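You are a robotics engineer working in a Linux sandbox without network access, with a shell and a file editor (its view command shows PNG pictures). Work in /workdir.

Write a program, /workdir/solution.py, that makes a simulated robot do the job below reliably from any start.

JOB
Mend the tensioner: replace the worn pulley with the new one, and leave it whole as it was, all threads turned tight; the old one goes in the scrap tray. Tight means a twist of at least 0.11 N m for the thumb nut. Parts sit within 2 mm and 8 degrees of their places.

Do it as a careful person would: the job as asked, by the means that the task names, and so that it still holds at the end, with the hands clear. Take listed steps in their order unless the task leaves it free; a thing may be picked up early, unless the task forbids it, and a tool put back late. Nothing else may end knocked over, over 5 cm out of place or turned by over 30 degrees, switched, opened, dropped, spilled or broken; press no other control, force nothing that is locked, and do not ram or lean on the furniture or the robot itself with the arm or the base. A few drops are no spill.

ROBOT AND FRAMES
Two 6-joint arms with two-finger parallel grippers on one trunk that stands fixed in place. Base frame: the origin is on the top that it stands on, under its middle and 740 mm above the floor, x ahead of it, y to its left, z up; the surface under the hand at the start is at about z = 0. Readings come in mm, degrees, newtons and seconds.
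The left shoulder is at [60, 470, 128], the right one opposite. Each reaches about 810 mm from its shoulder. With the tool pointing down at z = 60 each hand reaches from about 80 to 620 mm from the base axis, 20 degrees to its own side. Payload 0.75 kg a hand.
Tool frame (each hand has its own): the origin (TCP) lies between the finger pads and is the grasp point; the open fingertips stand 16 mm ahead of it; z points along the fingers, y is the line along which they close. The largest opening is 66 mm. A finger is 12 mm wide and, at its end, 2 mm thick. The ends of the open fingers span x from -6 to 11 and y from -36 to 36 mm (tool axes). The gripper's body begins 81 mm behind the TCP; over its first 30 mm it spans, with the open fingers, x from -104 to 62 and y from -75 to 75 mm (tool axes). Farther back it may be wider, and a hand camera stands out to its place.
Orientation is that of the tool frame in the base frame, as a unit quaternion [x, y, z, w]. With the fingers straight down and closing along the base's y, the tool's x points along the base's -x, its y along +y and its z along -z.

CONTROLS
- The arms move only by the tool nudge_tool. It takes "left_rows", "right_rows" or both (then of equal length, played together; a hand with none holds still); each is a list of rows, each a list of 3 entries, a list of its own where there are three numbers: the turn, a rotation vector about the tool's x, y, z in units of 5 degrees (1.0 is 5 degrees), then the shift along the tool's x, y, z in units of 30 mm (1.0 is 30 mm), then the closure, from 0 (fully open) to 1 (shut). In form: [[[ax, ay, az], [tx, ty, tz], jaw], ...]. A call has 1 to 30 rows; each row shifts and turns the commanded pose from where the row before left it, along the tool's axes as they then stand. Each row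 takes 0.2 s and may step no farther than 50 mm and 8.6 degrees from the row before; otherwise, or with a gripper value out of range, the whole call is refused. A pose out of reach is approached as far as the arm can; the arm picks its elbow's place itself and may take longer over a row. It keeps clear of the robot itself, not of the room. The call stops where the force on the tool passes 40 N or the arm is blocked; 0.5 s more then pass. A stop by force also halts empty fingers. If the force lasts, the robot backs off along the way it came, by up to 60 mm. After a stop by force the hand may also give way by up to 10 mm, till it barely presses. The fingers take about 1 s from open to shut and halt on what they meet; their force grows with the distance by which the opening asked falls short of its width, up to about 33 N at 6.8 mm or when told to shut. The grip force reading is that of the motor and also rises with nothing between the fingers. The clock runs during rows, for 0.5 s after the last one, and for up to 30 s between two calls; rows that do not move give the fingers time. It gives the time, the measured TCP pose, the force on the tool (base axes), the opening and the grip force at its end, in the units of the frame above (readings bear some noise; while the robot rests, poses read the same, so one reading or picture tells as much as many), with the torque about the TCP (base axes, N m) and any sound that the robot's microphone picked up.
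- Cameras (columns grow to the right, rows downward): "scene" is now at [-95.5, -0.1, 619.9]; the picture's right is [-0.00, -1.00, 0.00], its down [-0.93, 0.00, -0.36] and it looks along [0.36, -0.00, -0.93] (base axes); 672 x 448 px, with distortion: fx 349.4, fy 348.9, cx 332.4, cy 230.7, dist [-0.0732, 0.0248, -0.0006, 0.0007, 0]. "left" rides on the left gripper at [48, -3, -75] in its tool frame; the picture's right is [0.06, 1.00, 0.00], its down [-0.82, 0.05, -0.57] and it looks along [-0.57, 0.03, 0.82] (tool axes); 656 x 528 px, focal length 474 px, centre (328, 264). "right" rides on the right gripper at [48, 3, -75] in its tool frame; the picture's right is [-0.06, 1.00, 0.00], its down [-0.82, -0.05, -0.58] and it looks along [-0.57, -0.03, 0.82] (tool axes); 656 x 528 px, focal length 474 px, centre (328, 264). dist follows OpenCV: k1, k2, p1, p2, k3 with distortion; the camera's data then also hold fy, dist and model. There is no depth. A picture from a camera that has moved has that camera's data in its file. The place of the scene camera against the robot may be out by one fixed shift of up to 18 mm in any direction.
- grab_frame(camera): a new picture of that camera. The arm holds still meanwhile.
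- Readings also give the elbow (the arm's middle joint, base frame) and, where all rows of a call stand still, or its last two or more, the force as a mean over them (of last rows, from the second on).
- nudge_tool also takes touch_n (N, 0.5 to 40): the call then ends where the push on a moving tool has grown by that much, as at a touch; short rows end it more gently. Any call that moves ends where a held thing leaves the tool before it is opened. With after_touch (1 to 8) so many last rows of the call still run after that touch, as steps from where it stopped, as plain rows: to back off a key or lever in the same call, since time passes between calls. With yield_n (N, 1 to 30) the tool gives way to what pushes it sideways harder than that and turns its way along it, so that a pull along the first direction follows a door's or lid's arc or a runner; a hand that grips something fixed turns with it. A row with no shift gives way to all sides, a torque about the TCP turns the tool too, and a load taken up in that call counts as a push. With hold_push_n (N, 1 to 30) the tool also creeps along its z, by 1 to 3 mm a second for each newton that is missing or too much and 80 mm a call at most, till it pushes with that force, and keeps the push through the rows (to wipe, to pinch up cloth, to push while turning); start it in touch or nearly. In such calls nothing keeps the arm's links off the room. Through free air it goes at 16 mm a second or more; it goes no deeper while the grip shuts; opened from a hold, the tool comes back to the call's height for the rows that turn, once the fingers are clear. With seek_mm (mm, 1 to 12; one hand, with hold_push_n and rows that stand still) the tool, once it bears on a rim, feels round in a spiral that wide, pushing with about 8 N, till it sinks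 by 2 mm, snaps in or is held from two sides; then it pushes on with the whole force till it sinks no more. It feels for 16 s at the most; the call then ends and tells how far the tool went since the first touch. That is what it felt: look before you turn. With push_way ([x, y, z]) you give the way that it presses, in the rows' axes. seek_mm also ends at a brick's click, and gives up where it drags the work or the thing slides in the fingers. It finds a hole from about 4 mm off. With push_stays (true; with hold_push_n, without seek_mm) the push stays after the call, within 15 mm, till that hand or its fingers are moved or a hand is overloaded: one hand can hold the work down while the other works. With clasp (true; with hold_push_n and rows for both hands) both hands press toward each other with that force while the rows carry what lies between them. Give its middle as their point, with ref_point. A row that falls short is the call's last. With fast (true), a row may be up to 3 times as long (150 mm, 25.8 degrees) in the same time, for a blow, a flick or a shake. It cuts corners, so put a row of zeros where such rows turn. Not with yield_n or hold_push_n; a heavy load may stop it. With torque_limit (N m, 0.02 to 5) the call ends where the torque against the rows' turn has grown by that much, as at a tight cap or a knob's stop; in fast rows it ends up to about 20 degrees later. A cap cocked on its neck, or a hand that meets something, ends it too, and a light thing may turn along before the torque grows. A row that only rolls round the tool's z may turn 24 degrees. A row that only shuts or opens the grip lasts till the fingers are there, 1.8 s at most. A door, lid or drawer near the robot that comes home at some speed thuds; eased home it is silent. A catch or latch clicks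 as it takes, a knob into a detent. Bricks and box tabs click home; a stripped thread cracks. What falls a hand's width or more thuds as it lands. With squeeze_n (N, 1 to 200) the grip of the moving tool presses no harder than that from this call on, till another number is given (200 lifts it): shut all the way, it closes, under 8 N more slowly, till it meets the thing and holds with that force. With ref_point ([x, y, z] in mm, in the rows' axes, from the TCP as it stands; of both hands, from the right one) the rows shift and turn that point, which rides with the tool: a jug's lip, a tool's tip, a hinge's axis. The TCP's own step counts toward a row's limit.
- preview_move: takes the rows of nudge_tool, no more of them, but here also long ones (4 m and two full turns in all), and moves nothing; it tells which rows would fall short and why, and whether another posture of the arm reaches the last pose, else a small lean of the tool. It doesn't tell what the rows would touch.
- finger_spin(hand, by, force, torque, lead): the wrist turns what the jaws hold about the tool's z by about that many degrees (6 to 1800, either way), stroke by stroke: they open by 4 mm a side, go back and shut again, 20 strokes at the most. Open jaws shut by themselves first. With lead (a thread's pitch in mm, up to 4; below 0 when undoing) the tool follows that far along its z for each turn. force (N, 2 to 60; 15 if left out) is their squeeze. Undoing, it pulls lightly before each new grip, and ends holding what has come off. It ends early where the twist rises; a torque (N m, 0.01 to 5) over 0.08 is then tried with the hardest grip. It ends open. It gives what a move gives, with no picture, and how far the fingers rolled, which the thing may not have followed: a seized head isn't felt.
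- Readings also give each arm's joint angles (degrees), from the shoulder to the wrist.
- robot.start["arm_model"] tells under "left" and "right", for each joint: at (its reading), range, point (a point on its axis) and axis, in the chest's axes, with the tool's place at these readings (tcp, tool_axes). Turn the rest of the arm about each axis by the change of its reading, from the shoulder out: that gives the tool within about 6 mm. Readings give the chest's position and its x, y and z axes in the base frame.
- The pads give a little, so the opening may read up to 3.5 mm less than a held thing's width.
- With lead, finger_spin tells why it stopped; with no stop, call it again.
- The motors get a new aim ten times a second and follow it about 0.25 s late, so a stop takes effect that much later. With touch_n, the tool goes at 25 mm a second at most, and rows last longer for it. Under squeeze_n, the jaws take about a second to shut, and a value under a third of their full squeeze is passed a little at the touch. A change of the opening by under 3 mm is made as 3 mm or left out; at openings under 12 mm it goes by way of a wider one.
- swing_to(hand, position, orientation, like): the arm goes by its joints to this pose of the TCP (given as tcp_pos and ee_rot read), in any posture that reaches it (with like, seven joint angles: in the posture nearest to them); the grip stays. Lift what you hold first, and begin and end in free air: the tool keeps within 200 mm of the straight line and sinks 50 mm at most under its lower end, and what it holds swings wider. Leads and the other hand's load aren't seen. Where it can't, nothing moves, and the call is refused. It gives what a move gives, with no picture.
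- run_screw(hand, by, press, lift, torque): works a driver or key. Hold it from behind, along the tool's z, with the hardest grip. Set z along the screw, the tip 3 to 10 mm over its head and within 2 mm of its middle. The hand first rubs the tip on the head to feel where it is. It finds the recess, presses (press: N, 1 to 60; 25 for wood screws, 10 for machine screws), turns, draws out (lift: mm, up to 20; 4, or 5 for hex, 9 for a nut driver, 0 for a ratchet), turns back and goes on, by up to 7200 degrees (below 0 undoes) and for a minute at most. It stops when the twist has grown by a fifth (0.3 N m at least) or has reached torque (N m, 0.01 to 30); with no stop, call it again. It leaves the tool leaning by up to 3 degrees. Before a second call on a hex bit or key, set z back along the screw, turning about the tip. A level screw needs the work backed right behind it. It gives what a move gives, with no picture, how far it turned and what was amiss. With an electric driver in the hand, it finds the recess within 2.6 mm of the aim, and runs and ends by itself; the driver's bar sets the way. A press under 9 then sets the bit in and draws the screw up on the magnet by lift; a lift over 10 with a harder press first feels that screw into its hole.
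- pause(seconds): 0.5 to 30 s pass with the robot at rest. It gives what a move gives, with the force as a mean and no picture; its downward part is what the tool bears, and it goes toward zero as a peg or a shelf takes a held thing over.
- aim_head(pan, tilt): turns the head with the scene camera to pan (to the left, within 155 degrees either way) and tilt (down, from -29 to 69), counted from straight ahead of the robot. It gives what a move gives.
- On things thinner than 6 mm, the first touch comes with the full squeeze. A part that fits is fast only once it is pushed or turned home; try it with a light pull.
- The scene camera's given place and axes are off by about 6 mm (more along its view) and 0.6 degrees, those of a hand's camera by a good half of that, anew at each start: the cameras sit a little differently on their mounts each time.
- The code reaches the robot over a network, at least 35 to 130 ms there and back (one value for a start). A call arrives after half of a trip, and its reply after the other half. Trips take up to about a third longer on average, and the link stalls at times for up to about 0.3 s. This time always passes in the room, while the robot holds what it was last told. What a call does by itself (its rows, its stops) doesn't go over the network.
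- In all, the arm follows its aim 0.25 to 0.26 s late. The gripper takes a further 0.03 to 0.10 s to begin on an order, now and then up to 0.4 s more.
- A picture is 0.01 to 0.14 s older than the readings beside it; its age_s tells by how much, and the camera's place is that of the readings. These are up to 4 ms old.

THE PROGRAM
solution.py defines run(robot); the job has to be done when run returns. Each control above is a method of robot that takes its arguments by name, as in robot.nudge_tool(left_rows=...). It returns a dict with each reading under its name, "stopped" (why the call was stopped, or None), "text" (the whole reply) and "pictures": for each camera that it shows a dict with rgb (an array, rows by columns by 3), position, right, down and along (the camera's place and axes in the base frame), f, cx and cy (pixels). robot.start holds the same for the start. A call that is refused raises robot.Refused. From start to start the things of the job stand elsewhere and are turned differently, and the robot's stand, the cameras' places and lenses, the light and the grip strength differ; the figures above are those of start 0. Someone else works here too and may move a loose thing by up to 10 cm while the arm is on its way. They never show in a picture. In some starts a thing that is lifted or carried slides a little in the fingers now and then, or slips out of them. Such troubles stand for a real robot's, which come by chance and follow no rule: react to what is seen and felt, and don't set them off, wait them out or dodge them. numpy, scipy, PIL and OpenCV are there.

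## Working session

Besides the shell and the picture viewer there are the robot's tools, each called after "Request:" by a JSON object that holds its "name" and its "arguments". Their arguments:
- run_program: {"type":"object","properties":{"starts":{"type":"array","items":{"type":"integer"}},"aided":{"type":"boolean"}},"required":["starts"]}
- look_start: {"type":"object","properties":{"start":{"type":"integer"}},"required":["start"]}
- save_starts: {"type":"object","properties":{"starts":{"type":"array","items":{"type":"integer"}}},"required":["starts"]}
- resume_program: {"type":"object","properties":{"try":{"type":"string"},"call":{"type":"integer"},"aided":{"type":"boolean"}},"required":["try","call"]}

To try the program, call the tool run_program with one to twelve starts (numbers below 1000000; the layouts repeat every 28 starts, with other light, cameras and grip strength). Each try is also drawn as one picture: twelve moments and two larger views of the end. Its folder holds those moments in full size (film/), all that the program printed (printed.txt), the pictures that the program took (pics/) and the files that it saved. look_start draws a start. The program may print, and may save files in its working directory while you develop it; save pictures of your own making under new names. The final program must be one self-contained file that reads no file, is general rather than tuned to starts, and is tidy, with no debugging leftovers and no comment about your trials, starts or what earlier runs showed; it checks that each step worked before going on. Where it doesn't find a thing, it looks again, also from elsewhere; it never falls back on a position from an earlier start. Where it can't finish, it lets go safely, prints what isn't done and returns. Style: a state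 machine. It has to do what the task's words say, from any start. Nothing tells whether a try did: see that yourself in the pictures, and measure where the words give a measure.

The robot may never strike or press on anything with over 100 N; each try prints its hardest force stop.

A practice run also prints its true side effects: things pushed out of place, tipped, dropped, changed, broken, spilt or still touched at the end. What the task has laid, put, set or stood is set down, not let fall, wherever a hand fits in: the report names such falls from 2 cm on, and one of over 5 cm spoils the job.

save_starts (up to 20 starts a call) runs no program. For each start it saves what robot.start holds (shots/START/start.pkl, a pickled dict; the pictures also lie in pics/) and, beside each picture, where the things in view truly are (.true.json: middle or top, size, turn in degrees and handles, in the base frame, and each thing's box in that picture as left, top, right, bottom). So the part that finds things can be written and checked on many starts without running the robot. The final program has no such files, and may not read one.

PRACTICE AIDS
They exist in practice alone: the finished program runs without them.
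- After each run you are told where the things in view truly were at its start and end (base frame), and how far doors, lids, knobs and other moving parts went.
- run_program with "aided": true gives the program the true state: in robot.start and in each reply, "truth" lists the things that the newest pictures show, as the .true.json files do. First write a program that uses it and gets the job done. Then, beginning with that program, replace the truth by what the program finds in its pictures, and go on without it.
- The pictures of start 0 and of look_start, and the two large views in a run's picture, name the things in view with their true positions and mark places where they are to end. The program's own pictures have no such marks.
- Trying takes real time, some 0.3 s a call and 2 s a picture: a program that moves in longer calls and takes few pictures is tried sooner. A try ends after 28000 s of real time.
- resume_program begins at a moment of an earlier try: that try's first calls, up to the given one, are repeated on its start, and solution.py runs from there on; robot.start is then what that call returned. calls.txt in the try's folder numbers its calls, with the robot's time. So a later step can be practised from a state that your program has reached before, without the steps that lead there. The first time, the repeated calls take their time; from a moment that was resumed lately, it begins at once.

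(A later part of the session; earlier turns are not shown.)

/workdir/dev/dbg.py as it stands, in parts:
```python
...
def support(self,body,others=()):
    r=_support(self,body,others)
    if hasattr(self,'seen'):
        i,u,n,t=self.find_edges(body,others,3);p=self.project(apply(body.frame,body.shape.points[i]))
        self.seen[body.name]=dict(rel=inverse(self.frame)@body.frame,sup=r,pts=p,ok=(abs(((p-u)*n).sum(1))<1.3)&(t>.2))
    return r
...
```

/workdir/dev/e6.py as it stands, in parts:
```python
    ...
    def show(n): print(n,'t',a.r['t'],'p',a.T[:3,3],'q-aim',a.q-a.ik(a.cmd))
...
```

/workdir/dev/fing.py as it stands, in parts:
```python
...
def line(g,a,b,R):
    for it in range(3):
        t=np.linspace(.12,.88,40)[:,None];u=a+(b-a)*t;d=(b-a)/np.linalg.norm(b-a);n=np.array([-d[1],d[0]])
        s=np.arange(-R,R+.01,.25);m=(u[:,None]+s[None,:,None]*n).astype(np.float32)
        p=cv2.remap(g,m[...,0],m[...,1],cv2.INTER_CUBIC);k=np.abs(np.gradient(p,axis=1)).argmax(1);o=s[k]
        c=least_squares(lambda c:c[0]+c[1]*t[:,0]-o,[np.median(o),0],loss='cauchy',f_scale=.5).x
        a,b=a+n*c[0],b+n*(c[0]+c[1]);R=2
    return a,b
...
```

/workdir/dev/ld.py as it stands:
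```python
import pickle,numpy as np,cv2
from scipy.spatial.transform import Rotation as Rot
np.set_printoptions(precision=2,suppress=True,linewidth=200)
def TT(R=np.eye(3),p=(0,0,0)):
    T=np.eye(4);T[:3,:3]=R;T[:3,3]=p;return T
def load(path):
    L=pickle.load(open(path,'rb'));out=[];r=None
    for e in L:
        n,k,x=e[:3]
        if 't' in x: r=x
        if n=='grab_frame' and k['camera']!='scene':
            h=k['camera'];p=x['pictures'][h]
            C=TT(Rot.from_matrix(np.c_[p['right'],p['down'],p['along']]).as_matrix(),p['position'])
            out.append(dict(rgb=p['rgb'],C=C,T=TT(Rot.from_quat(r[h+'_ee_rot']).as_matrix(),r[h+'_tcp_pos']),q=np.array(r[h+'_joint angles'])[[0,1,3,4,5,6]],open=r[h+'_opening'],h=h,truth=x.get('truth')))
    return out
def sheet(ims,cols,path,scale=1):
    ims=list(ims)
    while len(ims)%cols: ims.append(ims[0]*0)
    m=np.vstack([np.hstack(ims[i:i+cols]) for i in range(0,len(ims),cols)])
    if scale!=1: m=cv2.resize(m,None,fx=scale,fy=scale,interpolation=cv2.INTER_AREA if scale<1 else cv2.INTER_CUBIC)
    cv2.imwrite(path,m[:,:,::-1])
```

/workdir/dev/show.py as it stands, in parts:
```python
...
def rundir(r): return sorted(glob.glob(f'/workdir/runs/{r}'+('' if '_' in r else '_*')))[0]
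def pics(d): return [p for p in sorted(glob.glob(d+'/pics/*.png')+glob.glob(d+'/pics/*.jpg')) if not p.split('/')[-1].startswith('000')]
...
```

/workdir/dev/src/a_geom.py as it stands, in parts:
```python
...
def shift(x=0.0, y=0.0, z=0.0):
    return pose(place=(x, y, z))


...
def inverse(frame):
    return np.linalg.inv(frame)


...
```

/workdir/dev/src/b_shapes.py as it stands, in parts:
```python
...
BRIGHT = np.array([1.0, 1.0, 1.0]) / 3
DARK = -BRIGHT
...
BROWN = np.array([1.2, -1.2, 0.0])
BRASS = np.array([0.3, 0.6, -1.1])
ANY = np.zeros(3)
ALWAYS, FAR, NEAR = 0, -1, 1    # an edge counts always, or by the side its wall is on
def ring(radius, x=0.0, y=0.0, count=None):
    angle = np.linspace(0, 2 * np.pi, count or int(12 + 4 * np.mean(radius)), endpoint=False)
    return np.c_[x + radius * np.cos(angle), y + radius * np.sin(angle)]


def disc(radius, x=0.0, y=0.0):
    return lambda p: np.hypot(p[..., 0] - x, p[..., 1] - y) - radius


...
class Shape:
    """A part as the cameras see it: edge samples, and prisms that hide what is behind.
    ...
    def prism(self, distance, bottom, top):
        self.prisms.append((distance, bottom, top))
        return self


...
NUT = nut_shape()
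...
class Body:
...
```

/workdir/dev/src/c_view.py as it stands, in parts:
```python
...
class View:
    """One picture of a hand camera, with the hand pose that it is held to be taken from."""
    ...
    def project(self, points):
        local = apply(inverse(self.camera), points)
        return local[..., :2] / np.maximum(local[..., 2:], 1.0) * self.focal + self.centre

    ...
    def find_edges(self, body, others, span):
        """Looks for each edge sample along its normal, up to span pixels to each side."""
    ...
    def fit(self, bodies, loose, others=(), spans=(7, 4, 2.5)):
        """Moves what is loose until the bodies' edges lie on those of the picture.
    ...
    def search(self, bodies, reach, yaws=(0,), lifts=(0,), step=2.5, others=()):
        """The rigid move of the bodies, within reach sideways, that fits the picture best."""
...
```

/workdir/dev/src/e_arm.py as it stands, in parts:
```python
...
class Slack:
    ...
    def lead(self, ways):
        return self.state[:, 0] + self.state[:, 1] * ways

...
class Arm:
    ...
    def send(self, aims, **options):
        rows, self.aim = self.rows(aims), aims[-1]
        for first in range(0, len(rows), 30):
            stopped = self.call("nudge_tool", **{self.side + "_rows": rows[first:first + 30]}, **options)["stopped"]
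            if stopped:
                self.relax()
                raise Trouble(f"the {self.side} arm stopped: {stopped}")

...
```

View /tmp/a.png

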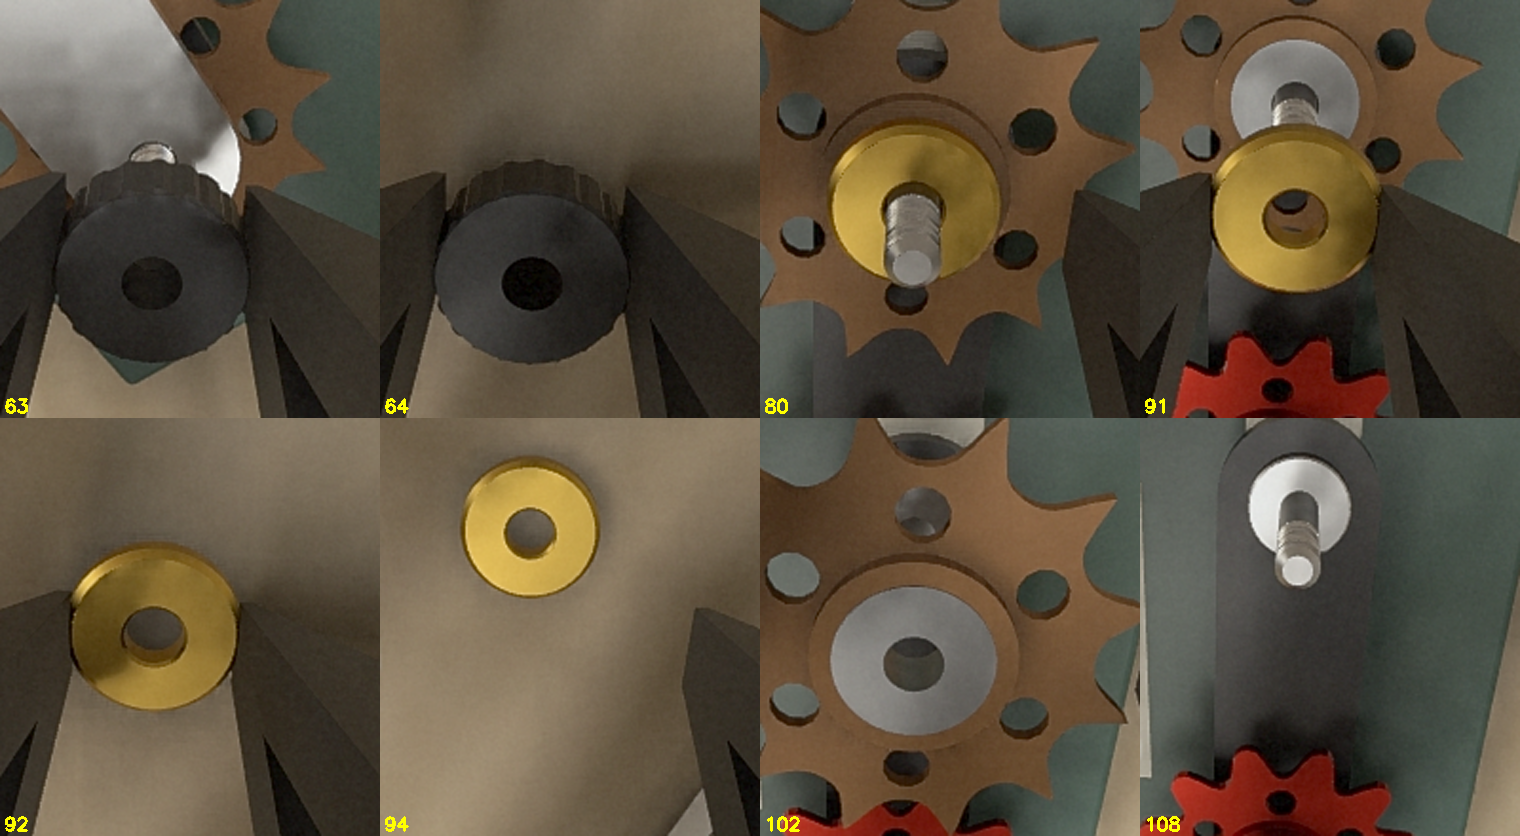

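```bash
cd /workdir/dev; cat >> vlib.py <<'E'
import pickle
def views(r):
    import show
    d=show.rundir(r);F=show.pics(d);out={}
    for v in pickle.load(open(d+'/dbg.pkl','rb'))['views']: v['file']=F[v['i']-1];out[v['i']]=v
    return out
def mk(v,frame=None):
    return View(dict(rgb=cv2.imread(v['file'])[:,:,::-1],f=473.8,cx=328.,cy=264.),v['frame'] if frame is None else frame,v['mount'],v['opening'])
E
cat > ringfit.py <<'E'
from vlib import *
from scipy.optimize import least_squares
V=views('014')
def ringfit(name,idx,ref,x,rings,occ=(),free_c=True):
    W=[mk(V[i],inverse(V[i]['seen'][ref]['rel'])) for i in idx if ref in V[i]['seen']]
    p=np.r_[x,0,np.ravel([r[:2] for r in rings])].astype(float);p0=p.copy()
    for span in (6,3,2.5):
        obs=[]
        for w in W:
            for k,r in enumerate(rings):
                s=Shape(1,1);o=ring(p[2+2*k],p[0],p[1],60);(s.hole if r[4] else s.loop)(o,p[3+2*k],r[2],r[3])
                i,u,n,t=w.find_edges(Body('',s,np.eye(4)),list(occ),span);obs.append((w,k,(s.points[i,:2]-p[:2])/p[2+2*k],u,n,t))
        def res(p): return np.concatenate([((w.project(np.c_[p[:2]+d*p[2+2*k],np.full(len(d),p[3+2*k])])-u)*n).sum(1)*np.sqrt(t) for w,k,d,u,n,t in obs]+[(p-p0)*.5,(p-p0)[:2]*(0 if free_c else 1e3)])
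        r=least_squares(res,p,loss='cauchy',f_scale=.7);p=r.x
    print(name,p,'sd',np.sqrt(np.diag(np.linalg.inv(r.jac.T@r.jac))),'med',np.median(abs(r.fun)),'trust',[round(np.concatenate([o[5] for o in obs if o[1]==k]).mean(),2) for k in range(len(rings))])
stud=[Body('',Shape(1,1).prism(disc(3,x),41,66),np.eye(4)) for x in (-34,34)]
ringfit('cover',range(76,84),'tensioner',-34,[(10,52,BRASS,FAR,0),(10,49,BRASS,NEAR,0),(3.7,53,BRASS,FAR,1)],stud)
ringfit('studA',[76,77,78,79,95,96,97,98,106,107,108],'tensioner',-34,[(2,66,ANY,ALWAYS,0),(3,65,ANY,FAR,0)])
ringfit('studB',[76,77,78,79,95,96,97,98,106,107,108,67,68],'tensioner',34,[(2,66,ANY,ALWAYS,0),(3,65,ANY,FAR,0)])
ringfit('collar',[106,107,108],'tensioner',-34,[(8,41,BRIGHT,FAR,0),(8,40.5,BRIGHT,NEAR,0)],stud)
ringfit('bearing',[95,96,97,98,99],'tensioner',-34,[(9,49,BROWN,ALWAYS,1),(3.3,49,BRIGHT,FAR,1)],stud)
ringfit('nutA',range(34,41),'tensioner',-34,[(10.7,69.8,DARK,FAR,0),(10.7,62,DARK,NEAR,0),(3.25,70,BRIGHT,ALWAYS,1),(10.5,70,BRIGHT,NEAR,0)])
ringfit('nutB',range(4,13),'tensioner',34,[(10.7,69.8,DARK,FAR,0),(10.7,62,DARK,NEAR,0),(3.25,70,BRIGHT,ALWAYS,1),(10.5,70,BRIGHT,NEAR,0)])
ringfit('plate',[72],'side plate',34,[(3.5,4,ANY,FAR,1),(3.5,4,ANY,NEAR,1)],free_c=False)
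ringfit('bore',[102],'worn pulley',0,[(3.3,8,BRIGHT,ALWAYS,1),(9,8,BROWN,ALWAYS,1)],free_c=False)
for i in (64,31,66,33):
    w=mk(V[i],np.eye(4));b=Body('n',NUT,inverse(V[i]['frame'])@shift(*V[i if i in(64,31) else i-2]['frame'][:2,3],0));b.frame=w.search([b],8,step=1)@b.frame;w.fit([b],{b:[3,3,3,.1,.1,0]});V[i]['seen']['n']=dict(rel=b.frame);print(i,(V[i]['frame']@b.frame)[:3,3],w.support(b))
ringfit('nut',(64,31,66,33),'n',0,[(10.7,12.8,DARK,FAR,0),(10.7,5,DARK,NEAR,0),(3.25,13,BRIGHT,ALWAYS,1),(10.5,13,BRIGHT,NEAR,0)],free_c=False)
E
python3 ringfit.py
```

```text
cover [-34.09   0.05   9.84  52.55   9.69  49.79   3.36  52.43] sd [0.06 0.02 0.06 0.22 0.07 0.3  0.16 0.43] med 0.25519876221106597 trust [np.float64(0.81), np.float64(0.76), np.float64(0.77)]
studA [-34.01   0.08   2.02  66.26   3.11  64.52] sd [0.02 0.02 0.01 0.06 0.04 0.14] med 0.3532599506220393 trust [np.float64(0.89), np.float64(0.93)]
studB [34.05  0.05  2.05 66.01  2.95 65.1 ] sd [0.06 0.03 0.03 0.07 0.06 0.09] med 0.22022704178419739 trust [np.float64(0.71), np.float64(0.9)]
collar [-34.03   0.05   7.86  40.89   7.8   40.26] sd [0.05 0.05 0.09 0.46 0.09 0.48] med 0.21777431533006988 trust [np.float64(0.98), np.float64(0.99)]
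bearing [-34.01   0.04   9.08  48.82   3.36  48.99] sd [0.03 0.02 0.02 0.09 0.05 0.18] med 0.08757956581204701 trust [np.float64(0.81), np.float64(0.91)]
nutA [-34.06   0.01  10.83  69.64  10.82  61.59   3.32  70.02  10.38  69.54] sd [0.02 0.02 0.05 0.17 0.06 0.3  0.02 0.09 0.07 0.3 ] med 0.19040381497251455 trust [np.float64(0.81), np.float64(0.85), np.float64(0.63), np.float64(0.47)]
nutB [34.01 -0.03 10.87 69.49 10.76 61.32  3.24 70.26 10.47 69.92] sd [0.02 0.02 0.07 0.2  0.05 0.23 0.02 0.08 0.06 0.25] med 0.16866902659378044 trust [np.float64(0.58), np.float64(0.82), np.float64(0.57), np.float64(0.5)]
plate [34.   -0.    3.39  4.18  3.45  4.07] sd [0.   0.   0.14 0.24 0.12 0.21] med 0.04525273921108157 trust [np.float64(0.95), np.float64(0.85)]
bore [-0.    0.    3.3   8.23  9.05  8.14] sd [0.   0.   0.03 0.08 0.03 0.09] med 0.07337441292648625 trust [np.float64(0.97), np.float64(0.82)]
64 [163.03 171.76  -0.69] (1.0, 61)
31 [ 222.2  -104.57   -0.34] (0.9508196721311475, 61)
66 [163.32 172.04  -0.54] (1.0, 79)
33 [ 223.49 -103.31   -0.24] (1.0, 80)
nut [ 0.    0.   10.88 12.47 10.86  4.64  3.29 13.04 10.47 12.83] sd [0.   0.   0.09 0.2  0.1  0.36 0.02 0.05 0.1  0.33] med 0.1474346289451416 trust [np.float64(0.89), np.float64(0.76), np.float64(0.87), np.float64(0.64)]
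```

```bash
cd /workdir; grep -E 'sight|trim|shut|touch' runs/014_start3/printed.txt | sed -n '1,12p;82,125p' | cut -c1-190
```

```text
[37s c22 p8] sight [-0.04 -0.41  0.26 -0.17 -0.16 -0.15] tensio:0.87/167 good p:1.00/109 side p:1.00/39 second:0.67/79
[37s c22 p8]   trim [-0.16  0.78  6.58  0.54 -0.01  0.43]
[38s c24 p9] sight [ 0.01  0.1   0.17 -0.03 -0.04 -0.1 ] tensio:0.88/168 good p:1.00/110 side p:1.00/39 second:0.68/79
[38s c24 p9]   trim [-0.2   0.67  5.58  0.42  0.03  0.  ]
[40s c26 p10] sight [ 0.02 -0.09  0.27 -0.01 -0.18 -0.14] tensio:0.88/171 good p:1.00/115 side p:1.00/39 second:0.66/79
[42s c28 p11] sight [ 0.2  -0.12  0.35 -0.03  0.01 -0.11] tensio:0.88/168 good p:0.99/83 side p:1.00/40 second:0.58/79
[42s c28 p11]   trim [ 1.    1.06 -1.15 -0.33  0.14 -0.02]
[43s c30 p12] sight [ 0.02 -0.02  0.06  0.03 -0.   -0.11] tensio:0.88/172 good p:0.99/81 side p:1.00/41 second:0.59/79
[55s c37 p13] sight [ 0.04 -0.16 -0.05 -0.02 -0.07 -0.17] tensio:0.88/170 good p:1.00/78 side p:1.00/42 second:0.54/79
[55s c37 p13]   trim [-1.47 -1.54 -0.94 -0.56  0.52  0.1 ]
[56s c39 p14] sight [-0.03  0.05 -0.04  0.   -0.11 -0.09] tensio:0.91/160 good p:1.00/74 side p:1.00/41 second:0.57/79
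[69s c46 p15] sight [ 0.01  0.   -0.15  0.06  0.03 -0.17] tensio:0.88/170 good p:1.00/77 side p:1.00/43 second:0.59/79
[372s c253 p69]   trim [ 1.12 -1.44  1.39 -0.35 -0.06  0.18]
[374s c255 p70] sight [-0.03 -0.16  0.02  0.09 -0.07  0.03] tensio:0.92/202 good p:0.99/131 worn p:0.73/49 side p:0.82/133
[376s c257 p71] sight [-0.05  0.19 -0.02  0.06  0.02  0.03] tensio:0.91/174 good p:0.99/121 worn p:0.64/50 side p:0.81/137
[378s c259 p71] shut 23.2 [ 1.  -2.7 -0.2]
[381s c261 p72] sight [ 0.19 -0.1  -0.17 -0.07  0.14 -0.05] side p:0.98/114 tensio:0.91/169 good p:1.00/18 worn p:0.77/31
[390s c267 p72] touch True [208.99 211.17  -0.03] [-2.9  4.3 14.3]
[399s c275 p76] sight [-0.21 -0.27  0.22  0.1  -0.1  -0.  ] tensio:0.99/167 good p:1.00/147 worn p:0.94/214 bearin:0.71/77
[407s c278 p77] sight [ 0.17  0.09  0.06 -0.    0.18  0.  ] tensio:1.00/169 good p:1.00/141 worn p:0.96/213 bearin:0.87/77
[412s c280 p78] sight [-0.14  0.03  0.06  0.01 -0.03  0.  ] tensio:0.93/192 good p:0.88/216 worn p:0.93/208 bearin:0.82/77 other :0.68/77
[412s c280 p78]   trim [-0.47  1.3  -1.35  0.32  0.34  0.18]
[413s c282 p79] sight [-0.1   0.18  0.14  0.1   0.02 -0.05] tensio:0.93/187 good p:0.89/216 worn p:0.93/204 bearin:0.75/77 other :0.69/77
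[415s c284 p80] sight [-0.02  0.11 -0.17 -0.08  0.01 -0.03] tensio:0.88/169 good p:0.86/217 worn p:0.82/184 bearin:0.69/77 other :0.51/77
[415s c284 p80]   trim [-0.56  0.9  -3.08  0.15  0.3  -0.19]
[417s c286 p81] sight [ 0.13 -0.17  0.09  0.11 -0.05 -0.  ] tensio:0.87/169 good p:0.84/217 worn p:0.85/182 bearin:0.82/77 other :0.56/77
[417s c286 p81]   trim [-0.02  1.14 -2.08  0.32  0.25 -0.2 ]
[418s c288 p82] sight [ 0.07 -0.2   0.01 -0.07 -0.05  0.06] tensio:0.86/169 good p:0.86/218 worn p:0.81/180 bearin:0.62/77 other :0.55/77
[421s c291 p82] touch True [158.8   55.46  46.26] [-2.4  5.3  9. ]
[421s c292 p83] sight [ 0.19  0.08 -0.03  0.04  0.01  0.05] tensio:0.88/166 good p:0.86/218 worn p:0.78/177 bearin:0.64/77 other :0.49/77
[422s c294 p84] sight [-0.09  0.08 -0.1   0.04  0.01  0.06] tensio:0.87/167 good p:0.83/218 worn p:0.80/177 bearin:0.61/77 other :0.51/77
[422s c294 p84]   trim [ 0.26 -0.07  3.16 -0.11  0.11  0.1 ]
[424s c296 p85] sight [-0.2   0.05  0.14 -0.03 -0.04  0.05] tensio:0.88/170 good p:0.85/218 worn p:0.81/178 bearin:0.62/77 other :0.53/77
[424s c296 p85]   trim [ 0.81 -0.19  1.01 -0.43  0.02  0.07]
[425s c298 p86] sight [-0.05 -0.04 -0.11  0.05  0.02 -0.03] tensio:0.87/169 good p:0.84/219 worn p:0.82/181 bearin:0.69/77 other :0.53/77
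[425s c298 p86]   trim [ 0.29  0.73 -0.96 -0.44  0.06  0.04]
[426s c300 p87] sight [ 0.16  0.18  0.02 -0.02 -0.03  0.05] tensio:0.87/167 good p:0.84/218 worn p:0.83/178 bearin:0.65/77 other :0.45/77
[426s c300 p87]   trim [-0.03 -0.27  1.85 -0.28  0.02 -0.01]
[428s c302 p88] sight [-0.03  0.07  0.05  0.12 -0.07  0.03] tensio:0.87/167 good p:0.84/217 worn p:0.81/179 bearin:0.66/77 other :0.55/77
[428s c302 p88]   trim [ 0.02 -0.41  1.83 -0.33 -0.   -0.01]
[429s c304 p89] sight [-0.02  0.03  0.04  0.1  -0.06  0.03] tensio:0.87/167 good p:0.84/217 worn p:0.82/179 bearin:0.66/77 other :0.55/77
[429s c304 p89]   trim [ 0.02 -0.4   1.83 -0.32 -0.01 -0.  ]
[430s c306 p90] sight [-0.12 -0.12  0.01 -0.08  0.    0.01] tensio:0.89/169 good p:0.86/217 worn p:0.85/182 bearin:0.66/77 other :0.56/77
[434s c308 p90] shut 19.0 [ 0.8 -2.8  0.8]
[436s c310 p91] sight [-0.05 -0.1   0.14 -0.13 -0.01 -0.04] bearin:0.60/58 tensio:0.92/156 good p:0.89/170 worn p:0.95/198 other :0.69/77
[444s c316 p91] touch True [236.   128.87   1.51] [-2.9  6.2  9.7]
[454s c324 p95] sight [ 0.2  -0.21  0.17 -0.02 -0.01 -0.13] tensio:1.00/156 good p:1.00/133 worn p:0.94/287
[462s c327 p96] sight [-0.12 -0.01 -0.19 -0.04 -0.02  0.05] tensio:1.00/161 good p:1.00/131 worn p:0.92/287
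[467s c329 p97] sight [-0.06  0.25 -0.07  0.02 -0.05 -0.06] tensio:0.94/294 good p:0.88/217 worn p:0.89/287 other :0.65/77
[469s c331 p98] sight [ 0.06  0.09 -0.02 -0.06  0.1  -0.06] tensio:0.91/259 good p:0.84/219 worn p:0.79/285 other :0.48/77
[469s c331 p98]   trim [-0.59 -0.35 -1.32  0.14  0.05 -0.05]
[470s c333 p99] sight [ 0.07  0.11  0.15 -0.03 -0.02 -0.02] tensio:0.92/268 good p:0.84/218 worn p:0.77/285 other :0.51/77
[470s c333 p99]   trim [ 0.11  0.43 -1.25  0.34 -0.13 -0.33]
[471s c335 p100] sight [ 0.03  0.12  0.11  0.01 -0.07 -0.03] tensio:0.92/263 good p:0.84/218 worn p:0.79/285 other :0.49/77
[471s c335 p100]   trim [-0.31  0.61 -1.24  0.37  0.02 -0.16]
[473s c337 p101] sight [ 0.06 -0.    0.03 -0.12 -0.05 -0.05] tensio:0.91/259 good p:0.82/217 worn p:0.77/285 other :0.45/77
```

```bash
cd /workdir/dev; cat > an7.py <<'E'
import pickle,sys,numpy as np,glob
import matplotlib;matplotlib.use('Agg');import matplotlib.pyplot as plt
L=[e for e in pickle.load(open(glob.glob(f'../runs/{sys.argv[1]}*/dbg.pkl')[0],'rb'))['log'] if e['c']=='nudge_tool' and e['side']==sys.argv[2]]
n=np.array([e['n'] for e in L]);lead=np.array([e['aim']-e['q'] for e in L]);d=np.array([e['q']-e['q0'] for e in L])
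f,ax=plt.subplots(6,1,figsize=(15,10))
for j in range(6):
    ax[j].plot(n,lead[:,j],c='.8',zorder=0);ax[j].scatter(n,lead[:,j],c=np.where(d[:,j]>.07,'r',np.where(d[:,j]<-.07,'b','.5')),s=8+np.minimum(abs(d[:,j]),3)*20);ax[j].grid()
ax[5].set_ylim(-1,1)
plt.tight_layout();plt.savefig('/tmp/a.png',dpi=100)
E
python3 an7.py 014 left
```

```text
Traceback (most recent call last):
  File "/workdir/dev/an7.py", line 2, in <module>
    import matplotlib;matplotlib.use('Agg');import matplotlib.pyplot as plt
    ^^^^^^^^^^^^^^^^^
ModuleNotFoundError: No module named 'matplotlib'
```

View /tmp/a.png

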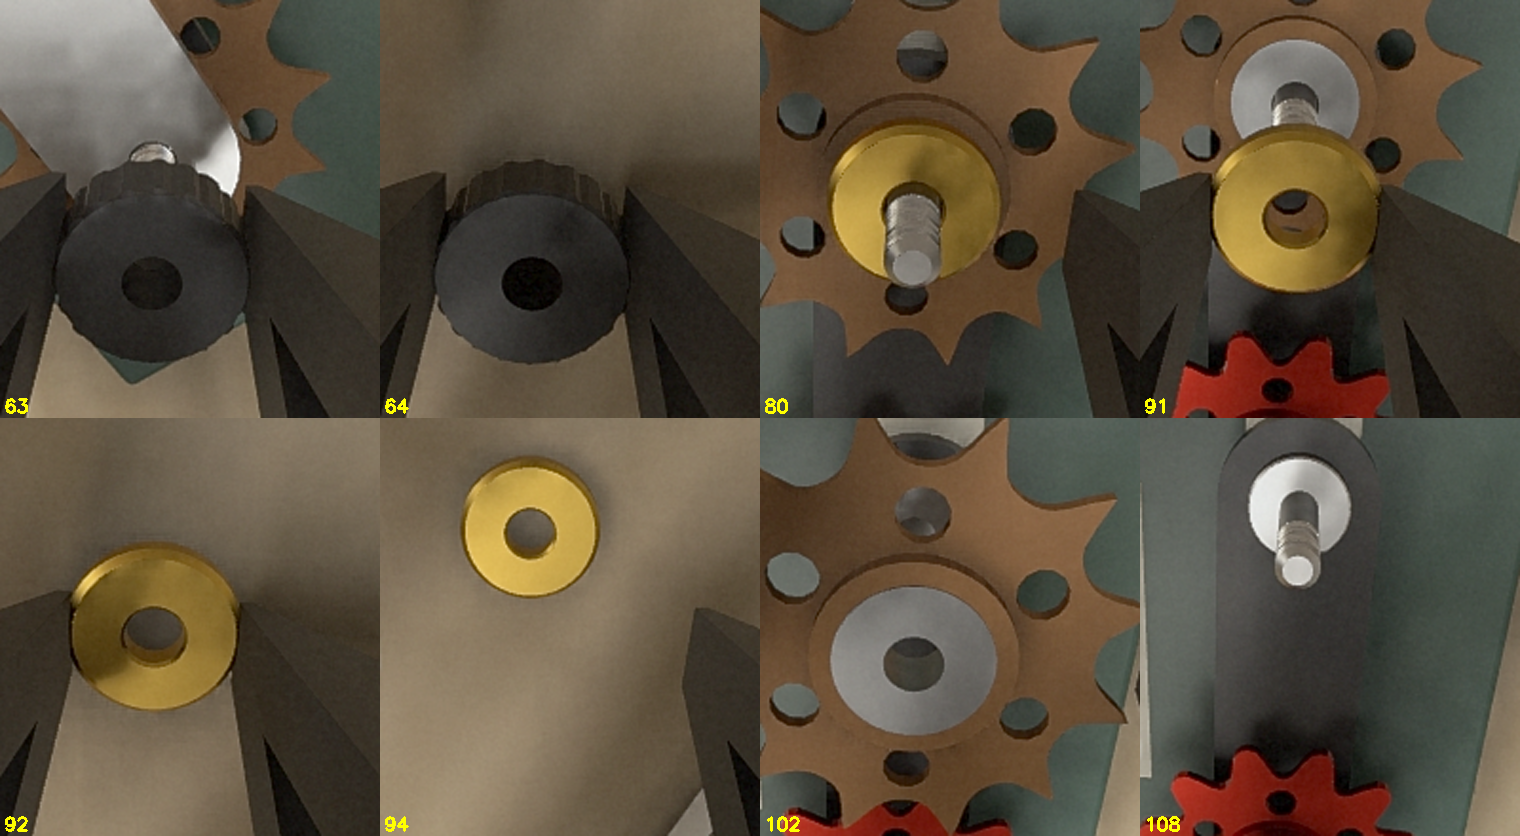

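```bash
cd /workdir/dev; cat > an7.py <<'E'
import pickle,sys,numpy as np,glob,cv2
L=[e for e in pickle.load(open(glob.glob(f'../runs/{sys.argv[1]}*/dbg.pkl')[0],'rb'))['log'] if e['c']=='nudge_tool' and e['side']==sys.argv[2]]
n=np.array([e['n'] for e in L]);lead=np.array([e['aim']-e['q'] for e in L]);d=np.array([e['q']-e['q0'] for e in L])
im=np.full((900,1400,3),255,np.uint8);X=(50+(n-n[0])*1340/(n[-1]-n[0])).astype(int)
for j,(lo,hi) in enumerate([(-.5,.5),(-2.6,1),(-1,.6),(-.5,.5),(-.7,.7)]):
    Y=lambda v:int(j*180+175-(np.clip(v,lo,hi)-lo)/(hi-lo)*170)
    for g in np.arange(-3,3,.5 if j==1 else .2):
        if lo<g<hi: cv2.line(im,(40,Y(g)),(1400,Y(g)),(225,)*3);cv2.putText(im,f'{g:.1f}',(2,Y(g)+4),0,.4,0)
    cv2.line(im,(0,j*180),(1400,j*180),0)
    for x,l,e in zip(X,lead[:,j],d[:,j]): cv2.circle(im,(int(x),Y(l)),2+int(abs(e)>.07)+2*int(abs(e)>1),(0,0,255) if e>.07 else (255,0,0) if e<-.07 else (130,)*3,-1)
for x,k in list(zip(X,n))[::10]: cv2.putText(im,str(k),(int(x),12),0,.4,0)
cv2.imwrite('/tmp/a.png',im)
E
python3 an7.py 014 left
```

```text
(no output)
```

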